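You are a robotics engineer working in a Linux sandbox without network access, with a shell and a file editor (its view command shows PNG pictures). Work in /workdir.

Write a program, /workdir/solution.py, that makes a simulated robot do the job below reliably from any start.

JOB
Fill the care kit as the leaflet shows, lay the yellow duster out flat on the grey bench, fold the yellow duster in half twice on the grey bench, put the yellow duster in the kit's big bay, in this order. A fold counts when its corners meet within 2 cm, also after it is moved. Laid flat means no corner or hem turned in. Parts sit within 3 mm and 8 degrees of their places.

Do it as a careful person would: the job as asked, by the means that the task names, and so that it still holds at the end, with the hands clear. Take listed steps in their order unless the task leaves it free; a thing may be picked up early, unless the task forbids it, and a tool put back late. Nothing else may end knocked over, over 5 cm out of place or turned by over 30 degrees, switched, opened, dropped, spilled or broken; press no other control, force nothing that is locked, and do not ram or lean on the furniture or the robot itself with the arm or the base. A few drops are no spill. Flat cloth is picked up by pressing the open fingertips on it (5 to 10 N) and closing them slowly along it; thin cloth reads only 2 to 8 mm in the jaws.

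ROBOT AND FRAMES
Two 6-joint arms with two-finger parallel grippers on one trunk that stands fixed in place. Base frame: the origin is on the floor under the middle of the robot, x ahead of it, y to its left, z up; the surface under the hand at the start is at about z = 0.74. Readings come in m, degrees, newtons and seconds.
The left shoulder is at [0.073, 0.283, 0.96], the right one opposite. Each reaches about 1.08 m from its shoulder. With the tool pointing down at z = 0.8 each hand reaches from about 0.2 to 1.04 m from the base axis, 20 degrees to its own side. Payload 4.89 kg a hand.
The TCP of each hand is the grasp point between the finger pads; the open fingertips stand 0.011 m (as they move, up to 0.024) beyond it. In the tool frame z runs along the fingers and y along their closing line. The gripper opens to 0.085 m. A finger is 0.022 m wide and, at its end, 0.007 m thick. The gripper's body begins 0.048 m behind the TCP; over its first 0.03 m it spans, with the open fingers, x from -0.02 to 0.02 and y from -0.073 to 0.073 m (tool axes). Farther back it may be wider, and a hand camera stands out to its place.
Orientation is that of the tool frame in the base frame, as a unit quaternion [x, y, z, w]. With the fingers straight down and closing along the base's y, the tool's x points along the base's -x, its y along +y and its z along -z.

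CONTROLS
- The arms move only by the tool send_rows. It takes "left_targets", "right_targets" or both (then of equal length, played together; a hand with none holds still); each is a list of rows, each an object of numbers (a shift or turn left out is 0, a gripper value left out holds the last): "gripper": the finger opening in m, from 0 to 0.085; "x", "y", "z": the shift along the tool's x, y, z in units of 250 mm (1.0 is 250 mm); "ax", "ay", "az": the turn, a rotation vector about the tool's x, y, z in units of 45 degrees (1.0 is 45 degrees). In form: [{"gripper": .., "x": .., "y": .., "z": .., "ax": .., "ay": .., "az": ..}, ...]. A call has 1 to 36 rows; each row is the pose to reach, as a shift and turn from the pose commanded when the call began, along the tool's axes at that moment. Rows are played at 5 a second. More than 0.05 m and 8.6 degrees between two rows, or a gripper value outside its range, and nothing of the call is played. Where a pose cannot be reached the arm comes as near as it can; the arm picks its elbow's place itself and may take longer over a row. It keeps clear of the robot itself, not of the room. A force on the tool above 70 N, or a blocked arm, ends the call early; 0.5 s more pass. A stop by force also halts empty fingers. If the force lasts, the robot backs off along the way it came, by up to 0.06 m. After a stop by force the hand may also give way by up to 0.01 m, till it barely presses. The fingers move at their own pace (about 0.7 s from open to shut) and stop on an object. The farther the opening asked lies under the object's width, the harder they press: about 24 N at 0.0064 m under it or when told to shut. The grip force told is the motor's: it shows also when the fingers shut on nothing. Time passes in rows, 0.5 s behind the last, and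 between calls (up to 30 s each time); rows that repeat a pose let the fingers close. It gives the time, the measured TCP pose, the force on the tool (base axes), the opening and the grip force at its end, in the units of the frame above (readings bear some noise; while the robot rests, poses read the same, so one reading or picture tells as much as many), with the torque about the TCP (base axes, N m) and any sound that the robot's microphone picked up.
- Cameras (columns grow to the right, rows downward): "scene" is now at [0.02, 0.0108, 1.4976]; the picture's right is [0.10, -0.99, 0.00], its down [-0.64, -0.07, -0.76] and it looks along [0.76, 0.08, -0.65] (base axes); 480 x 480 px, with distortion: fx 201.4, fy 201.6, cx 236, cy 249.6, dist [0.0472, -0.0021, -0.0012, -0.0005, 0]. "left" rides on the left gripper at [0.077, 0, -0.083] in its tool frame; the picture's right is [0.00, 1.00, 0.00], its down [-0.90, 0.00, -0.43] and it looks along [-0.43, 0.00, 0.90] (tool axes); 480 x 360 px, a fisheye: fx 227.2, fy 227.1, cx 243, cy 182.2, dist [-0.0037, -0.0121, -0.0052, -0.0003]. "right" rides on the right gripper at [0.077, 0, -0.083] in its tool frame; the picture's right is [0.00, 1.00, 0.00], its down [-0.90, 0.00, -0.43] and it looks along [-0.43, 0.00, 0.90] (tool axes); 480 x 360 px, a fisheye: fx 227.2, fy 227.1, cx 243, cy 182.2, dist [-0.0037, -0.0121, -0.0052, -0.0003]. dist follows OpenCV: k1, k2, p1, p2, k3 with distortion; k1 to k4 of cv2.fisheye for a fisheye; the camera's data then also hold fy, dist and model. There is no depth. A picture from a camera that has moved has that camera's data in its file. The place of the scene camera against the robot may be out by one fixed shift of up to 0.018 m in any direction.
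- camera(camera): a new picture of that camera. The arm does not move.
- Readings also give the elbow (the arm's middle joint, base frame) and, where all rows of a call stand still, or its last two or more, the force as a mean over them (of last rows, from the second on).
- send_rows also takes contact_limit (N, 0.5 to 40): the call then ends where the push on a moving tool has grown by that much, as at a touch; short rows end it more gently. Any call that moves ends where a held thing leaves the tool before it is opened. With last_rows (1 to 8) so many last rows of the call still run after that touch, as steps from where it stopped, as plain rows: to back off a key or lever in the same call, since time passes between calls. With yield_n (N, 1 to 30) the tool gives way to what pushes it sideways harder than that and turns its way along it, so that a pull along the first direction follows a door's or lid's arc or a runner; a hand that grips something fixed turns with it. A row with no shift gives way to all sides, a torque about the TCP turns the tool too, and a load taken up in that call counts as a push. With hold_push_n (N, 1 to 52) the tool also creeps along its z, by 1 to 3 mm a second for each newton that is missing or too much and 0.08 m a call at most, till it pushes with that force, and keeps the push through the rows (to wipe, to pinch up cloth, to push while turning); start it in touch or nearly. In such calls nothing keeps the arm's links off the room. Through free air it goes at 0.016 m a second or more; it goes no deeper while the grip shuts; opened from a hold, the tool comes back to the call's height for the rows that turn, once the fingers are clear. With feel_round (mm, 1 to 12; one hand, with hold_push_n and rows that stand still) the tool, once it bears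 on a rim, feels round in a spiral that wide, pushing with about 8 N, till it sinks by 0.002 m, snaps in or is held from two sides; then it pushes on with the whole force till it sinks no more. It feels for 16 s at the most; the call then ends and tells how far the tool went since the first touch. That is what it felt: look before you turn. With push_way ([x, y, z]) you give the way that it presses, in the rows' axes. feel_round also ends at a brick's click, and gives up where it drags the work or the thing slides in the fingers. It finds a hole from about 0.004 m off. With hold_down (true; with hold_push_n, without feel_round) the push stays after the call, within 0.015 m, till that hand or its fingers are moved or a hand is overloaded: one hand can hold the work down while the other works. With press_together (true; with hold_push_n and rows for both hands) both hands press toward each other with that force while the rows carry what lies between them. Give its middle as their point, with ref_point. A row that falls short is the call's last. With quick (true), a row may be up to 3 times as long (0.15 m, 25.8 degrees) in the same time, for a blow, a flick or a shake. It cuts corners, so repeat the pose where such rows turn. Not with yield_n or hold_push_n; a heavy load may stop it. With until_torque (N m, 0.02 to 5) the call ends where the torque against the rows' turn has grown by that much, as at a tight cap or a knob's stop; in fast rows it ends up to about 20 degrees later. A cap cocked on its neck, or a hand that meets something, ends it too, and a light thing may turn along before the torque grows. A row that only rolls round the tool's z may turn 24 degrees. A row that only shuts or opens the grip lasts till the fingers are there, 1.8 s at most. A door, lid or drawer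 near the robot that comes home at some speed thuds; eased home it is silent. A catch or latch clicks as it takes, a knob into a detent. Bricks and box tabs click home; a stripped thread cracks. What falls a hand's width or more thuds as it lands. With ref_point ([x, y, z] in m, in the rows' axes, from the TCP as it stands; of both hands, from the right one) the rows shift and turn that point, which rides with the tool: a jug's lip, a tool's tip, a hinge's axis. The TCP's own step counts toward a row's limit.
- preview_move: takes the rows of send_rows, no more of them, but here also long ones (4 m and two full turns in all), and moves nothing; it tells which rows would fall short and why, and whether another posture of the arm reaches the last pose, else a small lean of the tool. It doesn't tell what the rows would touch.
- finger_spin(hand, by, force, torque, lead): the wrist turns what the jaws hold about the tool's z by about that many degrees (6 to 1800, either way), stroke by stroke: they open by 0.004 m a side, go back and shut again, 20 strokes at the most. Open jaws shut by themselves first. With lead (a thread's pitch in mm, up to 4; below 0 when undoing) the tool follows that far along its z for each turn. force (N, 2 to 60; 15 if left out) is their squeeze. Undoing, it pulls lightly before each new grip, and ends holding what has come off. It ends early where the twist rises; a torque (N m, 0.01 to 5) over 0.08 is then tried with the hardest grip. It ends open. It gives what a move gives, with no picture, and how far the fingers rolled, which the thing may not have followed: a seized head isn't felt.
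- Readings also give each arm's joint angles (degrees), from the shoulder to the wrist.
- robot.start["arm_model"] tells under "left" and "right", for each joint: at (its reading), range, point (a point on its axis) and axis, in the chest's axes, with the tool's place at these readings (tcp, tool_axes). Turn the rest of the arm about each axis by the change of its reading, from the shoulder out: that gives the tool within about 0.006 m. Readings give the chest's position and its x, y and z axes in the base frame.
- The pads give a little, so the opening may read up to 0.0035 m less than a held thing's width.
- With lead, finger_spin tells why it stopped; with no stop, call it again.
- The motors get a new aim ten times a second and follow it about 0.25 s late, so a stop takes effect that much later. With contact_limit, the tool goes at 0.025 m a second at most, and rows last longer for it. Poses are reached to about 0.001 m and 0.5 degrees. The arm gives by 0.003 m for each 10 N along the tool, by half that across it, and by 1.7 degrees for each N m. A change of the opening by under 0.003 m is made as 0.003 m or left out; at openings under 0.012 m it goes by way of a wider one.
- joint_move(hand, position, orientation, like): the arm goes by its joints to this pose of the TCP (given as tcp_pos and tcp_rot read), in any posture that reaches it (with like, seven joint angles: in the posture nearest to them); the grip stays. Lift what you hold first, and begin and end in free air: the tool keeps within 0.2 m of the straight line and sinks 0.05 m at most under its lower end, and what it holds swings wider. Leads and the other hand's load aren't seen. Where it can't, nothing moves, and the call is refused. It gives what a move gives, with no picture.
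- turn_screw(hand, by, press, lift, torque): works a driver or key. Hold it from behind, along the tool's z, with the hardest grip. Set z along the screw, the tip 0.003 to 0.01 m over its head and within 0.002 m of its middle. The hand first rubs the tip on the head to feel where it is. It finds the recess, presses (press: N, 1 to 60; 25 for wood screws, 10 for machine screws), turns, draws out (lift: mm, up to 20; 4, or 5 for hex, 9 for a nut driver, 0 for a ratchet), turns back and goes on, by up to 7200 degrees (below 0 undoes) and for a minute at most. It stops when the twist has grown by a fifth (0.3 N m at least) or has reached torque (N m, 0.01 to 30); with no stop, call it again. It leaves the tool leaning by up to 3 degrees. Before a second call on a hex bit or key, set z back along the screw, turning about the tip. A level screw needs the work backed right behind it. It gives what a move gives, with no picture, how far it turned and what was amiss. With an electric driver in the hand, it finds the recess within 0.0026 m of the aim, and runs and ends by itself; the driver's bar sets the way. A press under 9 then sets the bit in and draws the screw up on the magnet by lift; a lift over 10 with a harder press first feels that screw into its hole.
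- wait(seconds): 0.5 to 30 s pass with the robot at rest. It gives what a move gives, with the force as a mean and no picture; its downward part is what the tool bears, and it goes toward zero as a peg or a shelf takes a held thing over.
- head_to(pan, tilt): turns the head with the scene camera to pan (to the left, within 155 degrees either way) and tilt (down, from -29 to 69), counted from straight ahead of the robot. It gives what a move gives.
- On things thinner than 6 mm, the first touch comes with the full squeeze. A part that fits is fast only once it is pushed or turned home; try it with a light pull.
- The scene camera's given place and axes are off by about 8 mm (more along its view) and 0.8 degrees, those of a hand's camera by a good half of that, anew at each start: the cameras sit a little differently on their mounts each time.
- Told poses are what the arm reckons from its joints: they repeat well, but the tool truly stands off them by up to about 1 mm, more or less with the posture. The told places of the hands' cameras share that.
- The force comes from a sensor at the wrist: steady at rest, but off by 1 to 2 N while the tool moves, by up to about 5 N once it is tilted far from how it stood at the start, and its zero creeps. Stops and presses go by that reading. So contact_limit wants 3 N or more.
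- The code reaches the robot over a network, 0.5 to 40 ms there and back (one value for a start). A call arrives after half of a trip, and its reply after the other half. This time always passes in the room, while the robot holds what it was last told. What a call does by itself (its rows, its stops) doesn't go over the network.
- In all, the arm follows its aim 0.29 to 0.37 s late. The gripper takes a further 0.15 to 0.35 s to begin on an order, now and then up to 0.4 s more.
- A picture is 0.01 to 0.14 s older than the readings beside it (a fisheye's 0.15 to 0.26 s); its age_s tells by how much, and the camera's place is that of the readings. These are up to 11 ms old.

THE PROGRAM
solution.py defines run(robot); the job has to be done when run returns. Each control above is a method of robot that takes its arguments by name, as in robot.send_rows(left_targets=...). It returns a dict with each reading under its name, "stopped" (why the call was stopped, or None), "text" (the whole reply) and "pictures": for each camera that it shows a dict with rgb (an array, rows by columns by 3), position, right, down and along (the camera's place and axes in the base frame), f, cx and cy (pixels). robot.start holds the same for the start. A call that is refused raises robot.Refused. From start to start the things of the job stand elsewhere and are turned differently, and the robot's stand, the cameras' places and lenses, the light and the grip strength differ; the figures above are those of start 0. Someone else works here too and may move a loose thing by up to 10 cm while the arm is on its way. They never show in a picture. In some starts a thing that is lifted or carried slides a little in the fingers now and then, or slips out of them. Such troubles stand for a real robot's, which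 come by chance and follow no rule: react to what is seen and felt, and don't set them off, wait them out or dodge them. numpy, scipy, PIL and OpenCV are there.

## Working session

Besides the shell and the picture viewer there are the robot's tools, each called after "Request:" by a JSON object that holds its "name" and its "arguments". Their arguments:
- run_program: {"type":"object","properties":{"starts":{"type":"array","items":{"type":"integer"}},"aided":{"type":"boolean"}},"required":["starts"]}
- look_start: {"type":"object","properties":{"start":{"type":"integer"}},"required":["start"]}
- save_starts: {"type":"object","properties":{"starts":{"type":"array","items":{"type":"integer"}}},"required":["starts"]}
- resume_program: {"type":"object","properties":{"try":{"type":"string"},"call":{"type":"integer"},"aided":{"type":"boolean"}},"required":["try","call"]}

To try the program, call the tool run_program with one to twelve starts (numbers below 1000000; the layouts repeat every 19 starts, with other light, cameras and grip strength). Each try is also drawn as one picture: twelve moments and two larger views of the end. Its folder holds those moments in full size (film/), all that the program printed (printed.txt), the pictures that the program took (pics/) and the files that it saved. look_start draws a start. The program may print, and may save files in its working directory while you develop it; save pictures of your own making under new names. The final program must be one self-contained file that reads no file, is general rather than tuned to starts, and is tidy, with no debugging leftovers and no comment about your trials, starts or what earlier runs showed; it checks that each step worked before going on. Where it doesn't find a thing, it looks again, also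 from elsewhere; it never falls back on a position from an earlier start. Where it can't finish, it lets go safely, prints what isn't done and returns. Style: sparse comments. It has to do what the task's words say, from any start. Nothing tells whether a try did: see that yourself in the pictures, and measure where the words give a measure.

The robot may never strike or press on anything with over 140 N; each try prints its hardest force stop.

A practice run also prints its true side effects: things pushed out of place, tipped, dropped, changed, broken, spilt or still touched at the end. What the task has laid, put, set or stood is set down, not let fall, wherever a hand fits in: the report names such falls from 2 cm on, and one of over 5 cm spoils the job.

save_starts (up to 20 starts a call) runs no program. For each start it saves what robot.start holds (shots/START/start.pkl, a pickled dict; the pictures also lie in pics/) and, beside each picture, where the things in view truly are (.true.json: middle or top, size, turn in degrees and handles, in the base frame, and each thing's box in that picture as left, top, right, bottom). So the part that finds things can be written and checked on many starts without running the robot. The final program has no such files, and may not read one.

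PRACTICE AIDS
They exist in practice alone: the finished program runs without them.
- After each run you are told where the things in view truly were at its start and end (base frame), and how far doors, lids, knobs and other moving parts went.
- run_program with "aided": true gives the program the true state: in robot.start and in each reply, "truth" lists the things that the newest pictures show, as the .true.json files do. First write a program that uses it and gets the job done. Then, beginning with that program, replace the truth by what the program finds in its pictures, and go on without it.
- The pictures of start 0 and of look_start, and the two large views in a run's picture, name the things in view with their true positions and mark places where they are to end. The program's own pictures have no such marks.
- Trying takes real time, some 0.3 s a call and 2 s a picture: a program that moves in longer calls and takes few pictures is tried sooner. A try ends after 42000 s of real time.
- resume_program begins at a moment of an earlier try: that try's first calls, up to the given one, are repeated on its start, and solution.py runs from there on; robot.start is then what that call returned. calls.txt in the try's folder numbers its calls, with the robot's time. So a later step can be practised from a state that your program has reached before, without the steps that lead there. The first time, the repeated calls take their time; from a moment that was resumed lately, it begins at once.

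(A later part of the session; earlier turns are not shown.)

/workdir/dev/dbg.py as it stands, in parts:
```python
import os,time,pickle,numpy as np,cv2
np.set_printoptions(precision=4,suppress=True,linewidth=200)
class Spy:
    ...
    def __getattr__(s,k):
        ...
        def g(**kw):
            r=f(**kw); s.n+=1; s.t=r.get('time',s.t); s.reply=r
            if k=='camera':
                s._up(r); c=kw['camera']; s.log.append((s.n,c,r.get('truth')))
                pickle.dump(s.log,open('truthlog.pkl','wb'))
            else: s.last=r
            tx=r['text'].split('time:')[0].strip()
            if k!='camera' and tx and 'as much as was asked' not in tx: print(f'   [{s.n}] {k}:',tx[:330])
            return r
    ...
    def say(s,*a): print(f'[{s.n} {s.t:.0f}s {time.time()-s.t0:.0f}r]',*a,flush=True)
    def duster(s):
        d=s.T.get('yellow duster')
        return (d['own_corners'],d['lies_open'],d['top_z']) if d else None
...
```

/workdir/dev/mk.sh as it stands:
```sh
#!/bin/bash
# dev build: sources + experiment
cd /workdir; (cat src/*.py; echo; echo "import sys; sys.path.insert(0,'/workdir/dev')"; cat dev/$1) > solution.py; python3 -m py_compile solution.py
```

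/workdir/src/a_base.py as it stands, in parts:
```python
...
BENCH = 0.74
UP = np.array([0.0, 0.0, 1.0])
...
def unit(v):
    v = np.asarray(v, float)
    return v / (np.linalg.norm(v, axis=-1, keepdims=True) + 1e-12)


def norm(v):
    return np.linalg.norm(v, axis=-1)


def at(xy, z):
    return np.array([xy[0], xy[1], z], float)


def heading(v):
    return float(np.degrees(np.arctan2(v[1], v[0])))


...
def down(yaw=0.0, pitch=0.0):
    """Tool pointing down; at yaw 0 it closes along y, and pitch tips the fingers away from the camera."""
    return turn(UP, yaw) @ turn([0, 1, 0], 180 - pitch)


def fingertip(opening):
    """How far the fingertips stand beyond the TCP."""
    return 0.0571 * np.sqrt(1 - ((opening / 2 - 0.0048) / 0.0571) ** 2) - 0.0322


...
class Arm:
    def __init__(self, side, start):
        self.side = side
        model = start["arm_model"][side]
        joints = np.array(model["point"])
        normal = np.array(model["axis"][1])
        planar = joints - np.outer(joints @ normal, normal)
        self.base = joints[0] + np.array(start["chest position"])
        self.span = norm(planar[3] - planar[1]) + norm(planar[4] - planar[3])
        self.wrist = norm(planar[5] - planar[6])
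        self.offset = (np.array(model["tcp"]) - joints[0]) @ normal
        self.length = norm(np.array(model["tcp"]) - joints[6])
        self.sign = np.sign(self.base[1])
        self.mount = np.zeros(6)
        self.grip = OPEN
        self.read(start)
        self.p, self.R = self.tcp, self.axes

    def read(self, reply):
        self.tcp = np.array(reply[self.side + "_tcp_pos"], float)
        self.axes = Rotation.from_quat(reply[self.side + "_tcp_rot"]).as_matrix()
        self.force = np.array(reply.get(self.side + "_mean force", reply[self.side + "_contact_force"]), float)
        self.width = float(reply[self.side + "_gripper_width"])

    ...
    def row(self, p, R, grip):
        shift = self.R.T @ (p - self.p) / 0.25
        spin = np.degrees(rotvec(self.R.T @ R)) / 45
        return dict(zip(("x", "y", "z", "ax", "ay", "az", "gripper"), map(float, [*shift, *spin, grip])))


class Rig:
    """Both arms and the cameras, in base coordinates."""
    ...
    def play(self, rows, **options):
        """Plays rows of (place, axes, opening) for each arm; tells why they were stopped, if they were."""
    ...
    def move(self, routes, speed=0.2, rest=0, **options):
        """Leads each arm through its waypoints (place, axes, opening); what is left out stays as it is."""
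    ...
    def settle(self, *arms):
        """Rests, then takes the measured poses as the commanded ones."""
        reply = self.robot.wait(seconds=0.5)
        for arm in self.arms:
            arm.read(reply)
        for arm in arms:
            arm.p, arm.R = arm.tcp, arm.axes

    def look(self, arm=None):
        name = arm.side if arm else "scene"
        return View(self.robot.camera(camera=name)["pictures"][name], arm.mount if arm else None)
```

View /workdir/dev/a.png

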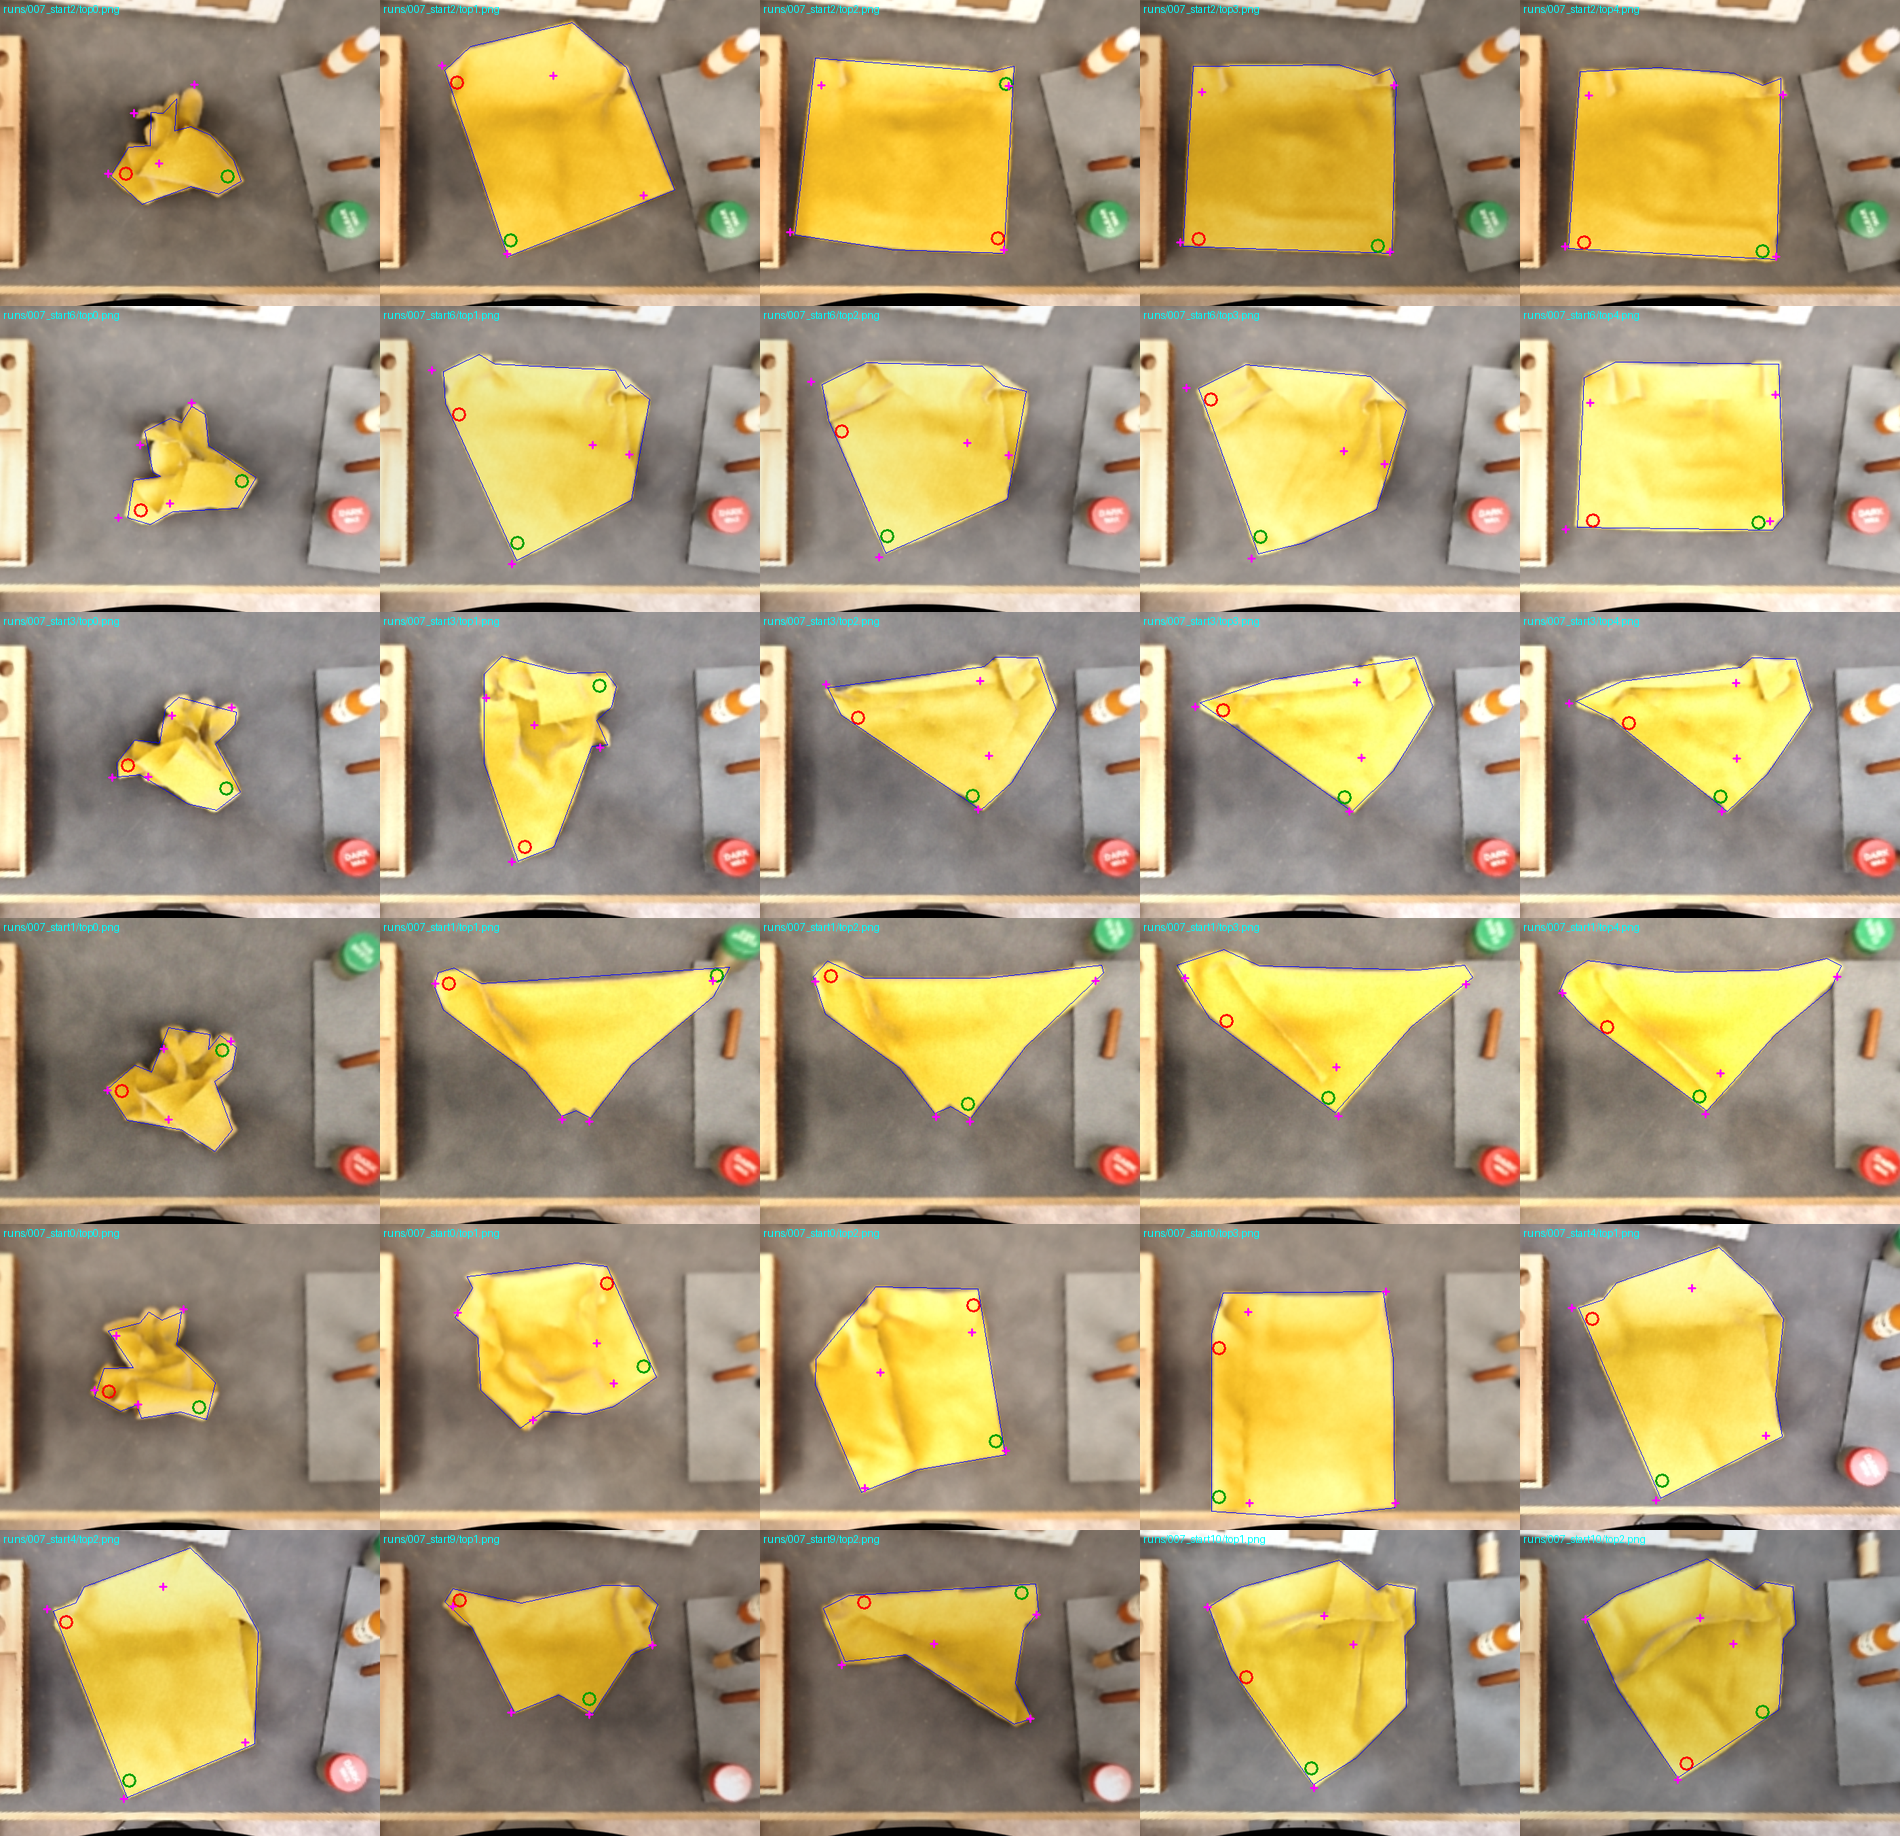

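```bash
cd /workdir; python3 - <<'E'
s=open('src/a_base.py').read()
s=s.replace('''        self.wrist = norm(planar[5] - planar[6])
''','''        along = np.array(model["axis"][6])
        self.wrist = abs((joints[6] - joints[5]) @ model["axis"][5])
''').replace('''norm(np.array(model["tcp"]) - joints[6])''','''abs((np.array(model["tcp"]) - joints[5]) @ along)''')
open('src/a_base.py','w').write(s)
s=open('dev/dbg.py').read()
s=s.replace("np.set_printoptions","import sys,traceback\nLOG=None\ndef quiet(f):\n    def run(robot):\n        sys.stdout=open('log.txt','w',buffering=1)\n        try: f(robot)\n        except Exception: traceback.print_exc(file=sys.stdout)\n        sys.stdout=sys.__stdout__\n    return run\nnp.set_printoptions")
s=s.replace("""            tx=r['text'].split('time:')[0].strip()
""","""            import re
            tx=' | '.join(l for l in r['text'].split('\\n') if l.strip() and not re.match(r"(time|left_|right_|chest|head pan|(left|right) joints allow)",l))
""")
open('dev/dbg.py','w').write(s)
E
cat > dev/exp2.py <<'E'
from dbg import *
@quiet
def run(robot):
    spy=Spy(robot); rig=Rig(spy); L,R=rig.arms
    print(L.wrist,L.length)
    rig.move({a:[(at([0.5,a.sign*0.3],0.95),down())] for a in rig.arms})
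    for yaw in (0,90,-90):
      for z in (0.78,0.9,1.1):
        for y in (0.08,0.26):
            rows=[L.row(at([x,y],z),down(yaw),0.03) for x in np.arange(0.45,0.2,-0.02)]
            r=robot.preview_move(left_targets=rows); print(yaw,z,y,r['text'][:300].replace('\n',' '))
    V=[((0.034,0.008),(0.034,0.024)),((0.03,0.0),(0.05,0.012)),((0.04,0.03),(0.026,0.006))]
    for var in V:
        rig.look(); c=np.array(spy.duster()[0]); spy.say(var,spy.duster())
        cl,cr=c[2],c[1]; u=unit(at(cl-cr,0)); inw=np.cross(u,UP)
        sp={}
        for a,cc,(w,d) in zip(rig.arms,(cl,cr),var):
            sp[a]=(cc+inw*d-a.sign*u*0.013,down(heading(inw)-a.sign*90),w)
        rig.move({a:[(at(p,0.86),Rr,w),(at(p,BENCH+fingertip(w)+0.008),)] for a,(p,Rr,w) in sp.items()})
        rig.play({a:[(a.p,a.R,w)]*8 for a,(p,Rr,w) in sp.items()},hold_push_n=7); rig.look(L); rig.look(R)
        rig.play({a:[(a.p,a.R,g) for g in list(np.linspace(w,0.013,4))+[0,0]] for a,(p,Rr,w) in sp.items()},hold_push_n=7)
        spy.say([(a.tcp,a.width,a.force) for a in rig.arms]); rig.look(L); rig.look(R); print(spy.duster())
        rig.move({a:[(a.p+0.05*UP,)] for a in rig.arms},speed=0.08,quick=False); rig.settle(L,R); rig.look(L); rig.look(R); spy.say([(a.tcp,a.width) for a in rig.arms],spy.duster())
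        rig.move({a:[(at(a.p,BENCH+0.029),),(None,None,0.03),(at(a.p,0.86),)] for a in rig.arms},speed=0.08)
    rig.look(); spy.say(spy.duster())
E
dev/mk.sh exp2.py
```

```text
(no output)
```

Request:
{"name": "resume_program", "arguments": {"try": "007_start2", "call": 42, "aided": true}}

```text
start 2: the program ran to its end; ended at 154 s after 59 calls; force stops 0; side effects: none; picture: runs/008_start2/film.png
truly, at the start (base frame, m): green wax tin middle [0.511, -0.24, 0.766], turned 22.0 degrees; red wax tin middle [0.444, -0.337, 0.764], turned 176.0 degrees; oil bottle middle [0.732, -0.236, 0.79], turned -5.0 degrees; cream filler stick middle [0.514, -0.383, 0.783], turned -76.0 degrees; orange filler stick middle [0.52, -0.326, 0.783], turned -76.0 degrees; brown filler stick middle [0.586, -0.238, 0.783], turned -76.0 degrees; black filler stick middle [0.591, -0.3, 0.783], turned -76.0 degrees; round wax brush middle [0.699, -0.319, 0.788], turned 16.0 degrees; yellow duster middle [0.604, -0.014, 0.762], its own corners [[0.658, 0.052, 0.741], [0.701, -0.037, 0.741], [0.585, 0.015, 0.797], [0.57, 0.09, 0.741]], 20% lying open; grey bench top [0.745, 0.01, 0.74], turned -90.0 degrees; kit's big bay top [0.544, 0.335, 0.746], turned -90.0 degrees; polish parts board middle [0.601, -0.298, 0.744], turned -76.0 degrees; care kit tray middle [0.605, 0.335, 0.751], turned -90.0 degrees; care kit leaflet middle [0.915, 0.045, 0.873], turned -95.0 degrees
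truly, at the end (base frame, m): green wax tin middle [0.511, -0.24, 0.766], turned 22.0 degrees; red wax tin middle [0.444, -0.337, 0.764], turned 176.0 degrees; oil bottle middle [0.732, -0.236, 0.79], turned -5.0 degrees; cream filler stick middle [0.514, -0.383, 0.783], turned -76.0 degrees; orange filler stick middle [0.52, -0.326, 0.783], turned -76.0 degrees; brown filler stick middle [0.586, -0.238, 0.783], turned -76.0 degrees; black filler stick middle [0.591, -0.3, 0.783], turned -76.0 degrees; round wax brush middle [0.699, -0.319, 0.788], turned 16.0 degrees; yellow duster middle [0.568, 0.019, 0.743], its own corners [[0.656, -0.136, 0.759], [0.424, -0.124, 0.741], [0.431, 0.182, 0.741], [0.643, 0.149, 0.743]], 84% lying open; grey bench top [0.745, 0.01, 0.74], turned -90.0 degrees; kit's big bay top [0.544, 0.335, 0.746], turned -90.0 degrees; care kit tray middle [0.605, 0.335, 0.751], turned -90.0 degrees; polish parts board middle [0.601, -0.298, 0.744], turned -76.0 degrees; care kit leaflet middle [0.915, 0.045, 0.873], turned -95.0 degrees
```

```bash
cd /workdir; ls; ls src dev runs; cat runs/008_start2/log.txt | cut -c1-260; ls runs/008_start2/pics
```

```text
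__pycache__
dev
pics
runs
shots
solution.py
src
start0
dev:
__pycache__
a.png
b.png
dbg.py
exp1.py
exp2.py
lib0.py
mk.sh
sheet.py
t.py
tr.py

runs:
002_start5
003_start5
004_start5
005_start5
006_start0
006_start2
006_start5
006_start8
007_start0
007_start1
007_start10
007_start12
007_start2
007_start3
007_start4
007_start5
007_start6
007_start7
007_start8
007_start9
008_start2

src:
a_base.py
c_cloth.py
0.10007689 0.24206272999999998
0 0.78 0.08 every row is in reach
0 0.78 0.26 left hand would fall short: row 10, 11, 12, 13 (row 10: the arm would meet the robot's body; short by 0.008 m and 0.0 degrees; another posture of the arm reaches the last pose)
0 0.9 0.08 every row is in reach
0 0.9 0.26 every row is in reach
0 1.1 0.08 every row is in reach
0 1.1 0.26 every row is in reach
90 0.78 0.08 left hand would fall short: row 13 (row 13: the arm would meet the robot's body; short by 0.011 m and 0.0 degrees; no clear posture reaches the last pose from here)
90 0.78 0.26 left hand would fall short: row 10, 11, 12, 13 (row 10: the arm would meet the robot's body; short by 0.008 m and 0.0 degrees; no clear posture reaches the last pose from here)
90 0.9 0.08 every row is in reach
90 0.9 0.26 every row is in reach
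90 1.1 0.08 every row is in reach
90 1.1 0.26 every row is in reach
-90 0.78 0.08 left hand would fall short: row 13 (row 13: the arm would meet the robot's body; short by 0.011 m and 0.0 degrees; no clear posture reaches the last pose from here)
-90 0.78 0.26 left hand would fall short: row 10, 11, 12, 13 (row 10: the arm would meet the robot's body; short by 0.008 m and 0.0 degrees; no clear posture reaches the last pose from here)
-90 0.9 0.08 every row is in reach
-90 0.9 0.26 every row is in reach
-90 1.1 0.08 every row is in reach
-90 1.1 0.26 every row is in reach
[2 103s 5r] ((0.034, 0.008), (0.034, 0.024)) ([[0.7, -0.125, 0.756], [0.454, -0.119, 0.742], [0.468, 0.19, 0.741], [0.69, 0.159, 0.743]], 0.85, 0.764)
[7 117s 44r] [(array([0.474 , 0.1769, 0.7657]), 0.0008, array([ 0.89, -0.37,  7.12])), (array([ 0.4784, -0.1073,  0.7658]), 0.0016, array([-0.11,  0.3 ,  7.06]))]
([[0.687, -0.132, 0.762], [0.466, -0.118, 0.741], [0.464, 0.189, 0.741], [0.681, 0.155, 0.743]], 0.81, 0.767)
[13 119s 55r] [(array([0.4735, 0.1778, 0.8125]), 0.0004), (array([ 0.4782, -0.1073,  0.8136]), 0.0016)] ([[0.689, -0.133, 0.759], [0.459, -0.098, 0.766], [0.455, 0.181, 0.741], [0.679, 0.154, 0.743]], 0.82, 0.8)
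[15 123s 65r] ((0.03, 0.0), (0.05, 0.012)) ([[0.689, -0.133, 0.759], [0.451, -0.124, 0.741], [0.456, 0.181, 0.741], [0.679, 0.154, 0.743]], 0.85, 0.764)
[20 135s 122r] [(array([0.4558, 0.1672, 0.7656]), 0.0, array([-0.48,  0.11,  7.34])), (array([ 0.4631, -0.1113,  0.7656]), 0.0024, array([ 0.11, -0.18,  7.4 ]))]
([[0.678, -0.136, 0.761], [0.463, -0.125, 0.742], [0.452, 0.181, 0.74], [0.669, 0.151, 0.743]], 0.83, 0.766)
   [23] send_rows: stopped in row 3 (left hand): the held thing left the tool; the commanded pose is now the measured one
[26 138s 136r] [(array([0.4555, 0.1676, 0.7946]), 0.0), (array([ 0.463 , -0.1113,  0.7946]), 0.0024)] ([[0.678, -0.137, 0.76], [0.463, -0.125, 0.771], [0.447, 0.182, 0.741], [0.668, 0.15, 0.743]], 0.83, 0.785)
[28 141s 146r] ((0.04, 0.03), (0.026, 0.006)) ([[0.678, -0.136, 0.76], [0.443, -0.126, 0.741], [0.447, 0.182, 0.741], [0.668, 0.15, 0.743]], 0.85, 0.765)
[33 148s 171r] [(array([0.4776, 0.1683, 0.7654]), 0.0024, array([-0.71, -0.01,  7.82])), (array([ 0.4501, -0.113 ,  0.7652]), 0.0024, array([ 0.87, -0.17,  7.27]))]
([[0.67, -0.133, 0.76], [0.45, -0.126, 0.741], [0.465, 0.182, 0.741], [0.652, 0.152, 0.743]], 0.81, 0.766)
[39 150s 186r] [(array([0.4772, 0.1683, 0.8138]), 0.0024), (array([ 0.4489, -0.113 ,  0.8127]), 0.0024)] ([[0.656, -0.136, 0.759], [0.448, -0.126, 0.788], [0.47, 0.181, 0.775], [0.643, 0.149, 0.743]], 0.77, 0.804)
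[41 154s 198r] ([[0.656, -0.136, 0.759], [0.424, -0.124, 0.741], [0.431, 0.182, 0.741], [0.643, 0.149, 0.743]], 0.84, 0.765)
056_left.json
056_left.png
077_scene.json
077_scene.png
081_left.json
081_left.png
082_right.json
082_right.png
085_left.json
085_left.png
086_right.json
086_right.png
089_left.json
089_left.png
090_right.json
090_right.png
092_scene.json
092_scene.png
095_left.json
095_left.png
096_right.json
096_right.png
099_left.json
099_left.png
100_right.json
100_right.png
103_left.json
103_left.png
104_right.json
104_right.png
106_scene.json
106_scene.png
109_left.json
109_left.png
110_right.json
110_right.png
112_left.json
112_left.png
113_right.json
113_right.png
117_left.json
117_left.png
118_right.json
118_right.png
120_scene.json
120_scene.png
```

```bash
cd /workdir; cat src/a_base.py; cat src/c_cloth.py
```

```text
"""Fills the care kit, then spreads the duster, folds it twice and lays it in the big bay."""
import itertools

import cv2
import numpy as np
from scipy.optimize import least_squares
from scipy.spatial.transform import Rotation

BENCH = 0.74
UP = np.array([0.0, 0.0, 1.0])
OPEN = 0.085


class Trouble(Exception):
    """A step did not go as planned."""


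# ---------------------------------------------------------------- geometry

def unit(v):
    v = np.asarray(v, float)
    return v / (np.linalg.norm(v, axis=-1, keepdims=True) + 1e-12)


def norm(v):
    return np.linalg.norm(v, axis=-1)


def at(xy, z):
    return np.array([xy[0], xy[1], z], float)


def heading(v):
    return float(np.degrees(np.arctan2(v[1], v[0])))


def toward(degrees):
    return np.array([np.cos(np.radians(degrees)), np.sin(np.radians(degrees)), 0.0])


def wrap(degrees, period=360):
    return (degrees + period / 2) % period - period / 2


def turn(axis, degrees):
    return Rotation.from_rotvec(unit(axis) * np.radians(degrees)).as_matrix()


def rotvec(R):
    return Rotation.from_matrix(R).as_rotvec()


def down(yaw=0.0, pitch=0.0):
    """Tool pointing down; at yaw 0 it closes along y, and pitch tips the fingers away from the camera."""
    return turn(UP, yaw) @ turn([0, 1, 0], 180 - pitch)


def fingertip(opening):
    """How far the fingertips stand beyond the TCP."""
    return 0.0571 * np.sqrt(1 - ((opening / 2 - 0.0048) / 0.0571) ** 2) - 0.0322


# ---------------------------------------------------------------- cameras

class View:
    """A picture with its camera; mount is a correction of the camera's place, in its own axes."""

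    def __init__(self, picture, mount=None):
        self.rgb = np.asarray(picture["rgb"])
        u, _, v = np.linalg.svd(np.array([picture["right"], picture["down"], picture["along"]], float).T)
        self.told = np.array(picture["position"], float), u @ v
        self.focal = np.array([picture["f"], picture.get("fy", picture["f"])])
        self.middle = np.array([picture["cx"], picture["cy"]])
        self.k = np.array(picture["dist"], float)
        self.fisheye = picture["model"] == "fisheye"
        self.remount(np.zeros(6) if mount is None else mount)

    def remount(self, mount):
        p, R = self.told
        self.p = p + R @ mount[:3]
        self.R = R @ Rotation.from_rotvec(mount[3:]).as_matrix()

    def project(self, points):
        q = (np.asarray(points, float) - self.p) @ self.R
        k = self.k
        if self.fisheye:
            r = norm(q[..., :2]) + 1e-12
            t = np.minimum(np.arctan2(r, q[..., 2]), 1.5)
            s = t * t
            flat = q[..., :2] * (t * (1 + s * (k[0] + s * (k[1] + s * (k[2] + s * k[3])))) / r)[..., None]
        else:
            x, y = np.moveaxis(q[..., :2] / np.maximum(q[..., 2:], 1e-3), -1, 0)
            s = np.minimum(x * x + y * y, 9)
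            m = 1 + s * (k[0] + s * (k[1] + s * k[4]))
            flat = np.stack([x * m + 2 * k[2] * x * y + k[3] * (s + 2 * x * x),
                             y * m + 2 * k[3] * x * y + k[2] * (s + 2 * y * y)], -1)
        return flat * self.focal + self.middle

    def sample(self, image, points):
        uv = self.project(points).astype(np.float32)
        return cv2.remap(image, uv[..., 0], uv[..., 1], cv2.INTER_LINEAR)


class Grid:
    """A level raster: rows run along x, columns along y."""

    def __init__(self, low, high, cell):
        self.low, self.cell = np.array(low[:2], float), cell
        self.shape = tuple(np.ceil((np.array(high[:2]) - self.low) / cell).astype(int))
        self.xy = self.low + cell * np.stack(np.indices(self.shape), -1)

    def points(self, z):
        return np.dstack([self.xy, np.full(self.shape, z)])

    def place(self, index):
        return self.low + self.cell * np.asarray(index, float)

    def best(self, score):
        index = np.unravel_index(np.argmax(score), score.shape)
        return self.place(index), float(score[index])


# ---------------------------------------------------------------- arms

class Arm:
    def __init__(self, side, start):
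        self.side = side
        model = start["arm_model"][side]
        joints = np.array(model["point"])
        normal = np.array(model["axis"][1])
        planar = joints - np.outer(joints @ normal, normal)
        self.base = joints[0] + np.array(start["chest position"])
        self.span = norm(planar[3] - planar[1]) + norm(planar[4] - planar[3])
        along = np.array(model["axis"][6])
        self.wrist = abs((joints[6] - joints[5]) @ model["axis"][5])
        self.offset = (np.array(model["tcp"]) - joints[0]) @ normal
        self.length = abs((np.array(model["tcp"]) - joints[5]) @ along)
        self.sign = np.sign(self.base[1])
        self.mount = np.zeros(6)
        self.grip = OPEN
        self.read(start)
        self.p, self.R = self.tcp, self.axes

    def read(self, reply):
        self.tcp = np.array(reply[self.side + "_tcp_pos"], float)
        self.axes = Rotation.from_quat(reply[self.side + "_tcp_rot"]).as_matrix()
        self.force = np.array(reply.get(self.side + "_mean force", reply[self.side + "_contact_force"]), float)
        self.width = float(reply[self.side + "_gripper_width"])

    def wrist_joints(self, p, R):
        """Where the wrist's last and first joint are for this pose, and the normal of the arm's plane."""
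        last = p - R[:, 2] * self.length
        d = last - self.base
        normal = toward(heading(d) + 90 - np.degrees(np.arcsin(np.clip(self.offset / norm(d[:2]), -1, 1))))
        return last, last - self.wrist * unit(np.cross(R[:, 2], normal)) - self.offset * normal, normal

    def reaches(self, p, R, spare=0.015):
        _, first, normal = self.wrist_joints(p, R)
        return 0.22 < norm(first - self.base) < self.span - spare and abs(R[:, 2] @ normal) < 0.92

    def leaning(self, p, R):
        """R, tipped away from the shoulder as far as it takes to reach p."""
        axis = np.cross(p - self.base, UP)
        for degrees in range(0, 65, 5):
            if self.reaches(p, turn(axis, degrees) @ R, 0.03):
                break
        return turn(axis, degrees) @ R

    def row(self, p, R, grip):
        shift = self.R.T @ (p - self.p) / 0.25
        spin = np.degrees(rotvec(self.R.T @ R)) / 45
        return dict(zip(("x", "y", "z", "ax", "ay", "az", "gripper"), map(float, [*shift, *spin, grip])))


class Rig:
    """Both arms and the cameras, in base coordinates."""

    def __init__(self, robot):
        self.robot = robot
        self.left, self.right = Arm("left", robot.start), Arm("right", robot.start)
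        self.arms = self.left, self.right

    def other(self, arm):
        return self.right if arm is self.left else self.left

    def play(self, rows, **options):
        """Plays rows of (place, axes, opening) for each arm; tells why they were stopped, if they were."""
        count = len(next(iter(rows.values())))
        for first in range(0, count, 36):
            part = {arm: r[first:first + 36] for arm, r in rows.items()}
            targets = {arm.side + "_targets": [arm.row(*row) for row in r] for arm, r in part.items()}
            reply = self.robot.send_rows(**targets, **options)
            stopped = reply["stopped"]
            for arm in self.arms:
                arm.read(reply)
            for arm, r in part.items():
                arm.p, arm.R, arm.grip = r[-1]
                astray = norm(arm.tcp - arm.p) > 0.012 or norm(rotvec(arm.R.T @ arm.axes)) > 0.08
                if stopped or astray or "hold_push_n" in options:
                    arm.p, arm.R = arm.tcp, arm.axes
                if astray and not options:
                    stopped = stopped or "the %s hand fell short" % arm.side
            if stopped:
                return stopped
        return None

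    def move(self, routes, speed=0.2, rest=0, **options):
        """Leads each arm through its waypoints (place, axes, opening); what is left out stays as it is."""
        last = {arm: (arm.p, arm.R, arm.grip) for arm in routes}
        rows = {arm: [] for arm in routes}
        for k in range(max(map(len, routes.values()))):
            goal = {}
            for arm, route in routes.items():
                given = (*route[k], None, None)[:3] if k < len(route) else (None,) * 3
                goal[arm] = tuple(old if new is None else new for old, new in zip(last[arm], given))
            spin = {arm: rotvec(goal[arm][1] @ last[arm][1].T) for arm in routes}
            steps = max(max(5 * norm(goal[arm][0] - last[arm][0]) / speed, np.degrees(norm(spin[arm])) / 7.5)
                        for arm in routes)
            steps = max(1, int(np.ceil(steps - 1e-6)))
            for arm in routes:
                p, R, _ = last[arm]
                rows[arm] += [(p + s * (goal[arm][0] - p), Rotation.from_rotvec(s * spin[arm]).as_matrix() @ R,
                               goal[arm][2]) for s in np.arange(1, steps + 1) / steps]
            last = goal
        stopped = self.play({arm: r + r[-1:] * rest for arm, r in rows.items()}, **options)
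        if stopped and not options:
            raise Trouble(stopped)
        return stopped

    def go(self, arm, p=None, R=None, grip=None, **options):
        return self.move({arm: [(p, R, grip)]}, **options)

    def settle(self, *arms):
        """Rests, then takes the measured poses as the commanded ones."""
        reply = self.robot.wait(seconds=0.5)
        for arm in self.arms:
            arm.read(reply)
        for arm in arms:
            arm.p, arm.R = arm.tcp, arm.axes

    def look(self, arm=None):
        name = arm.side if arm else "scene"
        return View(self.robot.camera(camera=name)["pictures"][name], arm.mount if arm else None)


# ---------------------------------------------------------------- seeing the duster

SIDE = 0.30
PINCH = 0.034


def yellowness(view):
    r, g, b = np.moveaxis(cv2.GaussianBlur(view.rgb.astype(np.float32), (0, 0), 0.6), -1, 0)
    return ((g - b > 0.22 * g + 8) & (g - b > 0.66 * (r - b)) & (r > 0.85 * g)).astype(np.float32)


class Outline:
    """The duster's outline on the bench, anticlockwise, and its corners."""

    def __init__(self, mask, grid):
        mask = cv2.morphologyEx(mask.astype(np.uint8), cv2.MORPH_OPEN, np.ones((5, 5)))
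        contours, _ = cv2.findContours(mask, cv2.RETR_EXTERNAL, cv2.CHAIN_APPROX_NONE)
        contour = max(contours, key=cv2.contourArea, default=None)
        self.area = 0 if contour is None else cv2.contourArea(contour) * grid.cell ** 2
        if self.area < 0.004:
            raise Trouble("the duster is not in sight")
        self.points = grid.place(contour[:, 0, ::-1])
        self.corners = grid.place(cv2.approxPolyDP(contour, 0.008 / grid.cell, True)[:, 0, ::-1])
        m = cv2.moments(contour)
        self.middle = grid.place([m["m01"] / m["m00"], m["m10"] / m["m00"]])
        self.after = np.roll(self.corners, -1, 0) - self.corners
        self.before = -np.roll(self.after, 1, 0)
        self.angles = np.array([(heading(b) - heading(a)) % 360 for a, b in zip(self.after, self.before)])

    def squareness(self, i):
        """Near 1 where two straight hems meet at a right angle."""
        shorter = min(norm(self.after[i]), norm(self.before[i]))
        return np.exp(-((self.angles[i] - 90) / 14) ** 2) * min(1, shorter / 0.07)
```

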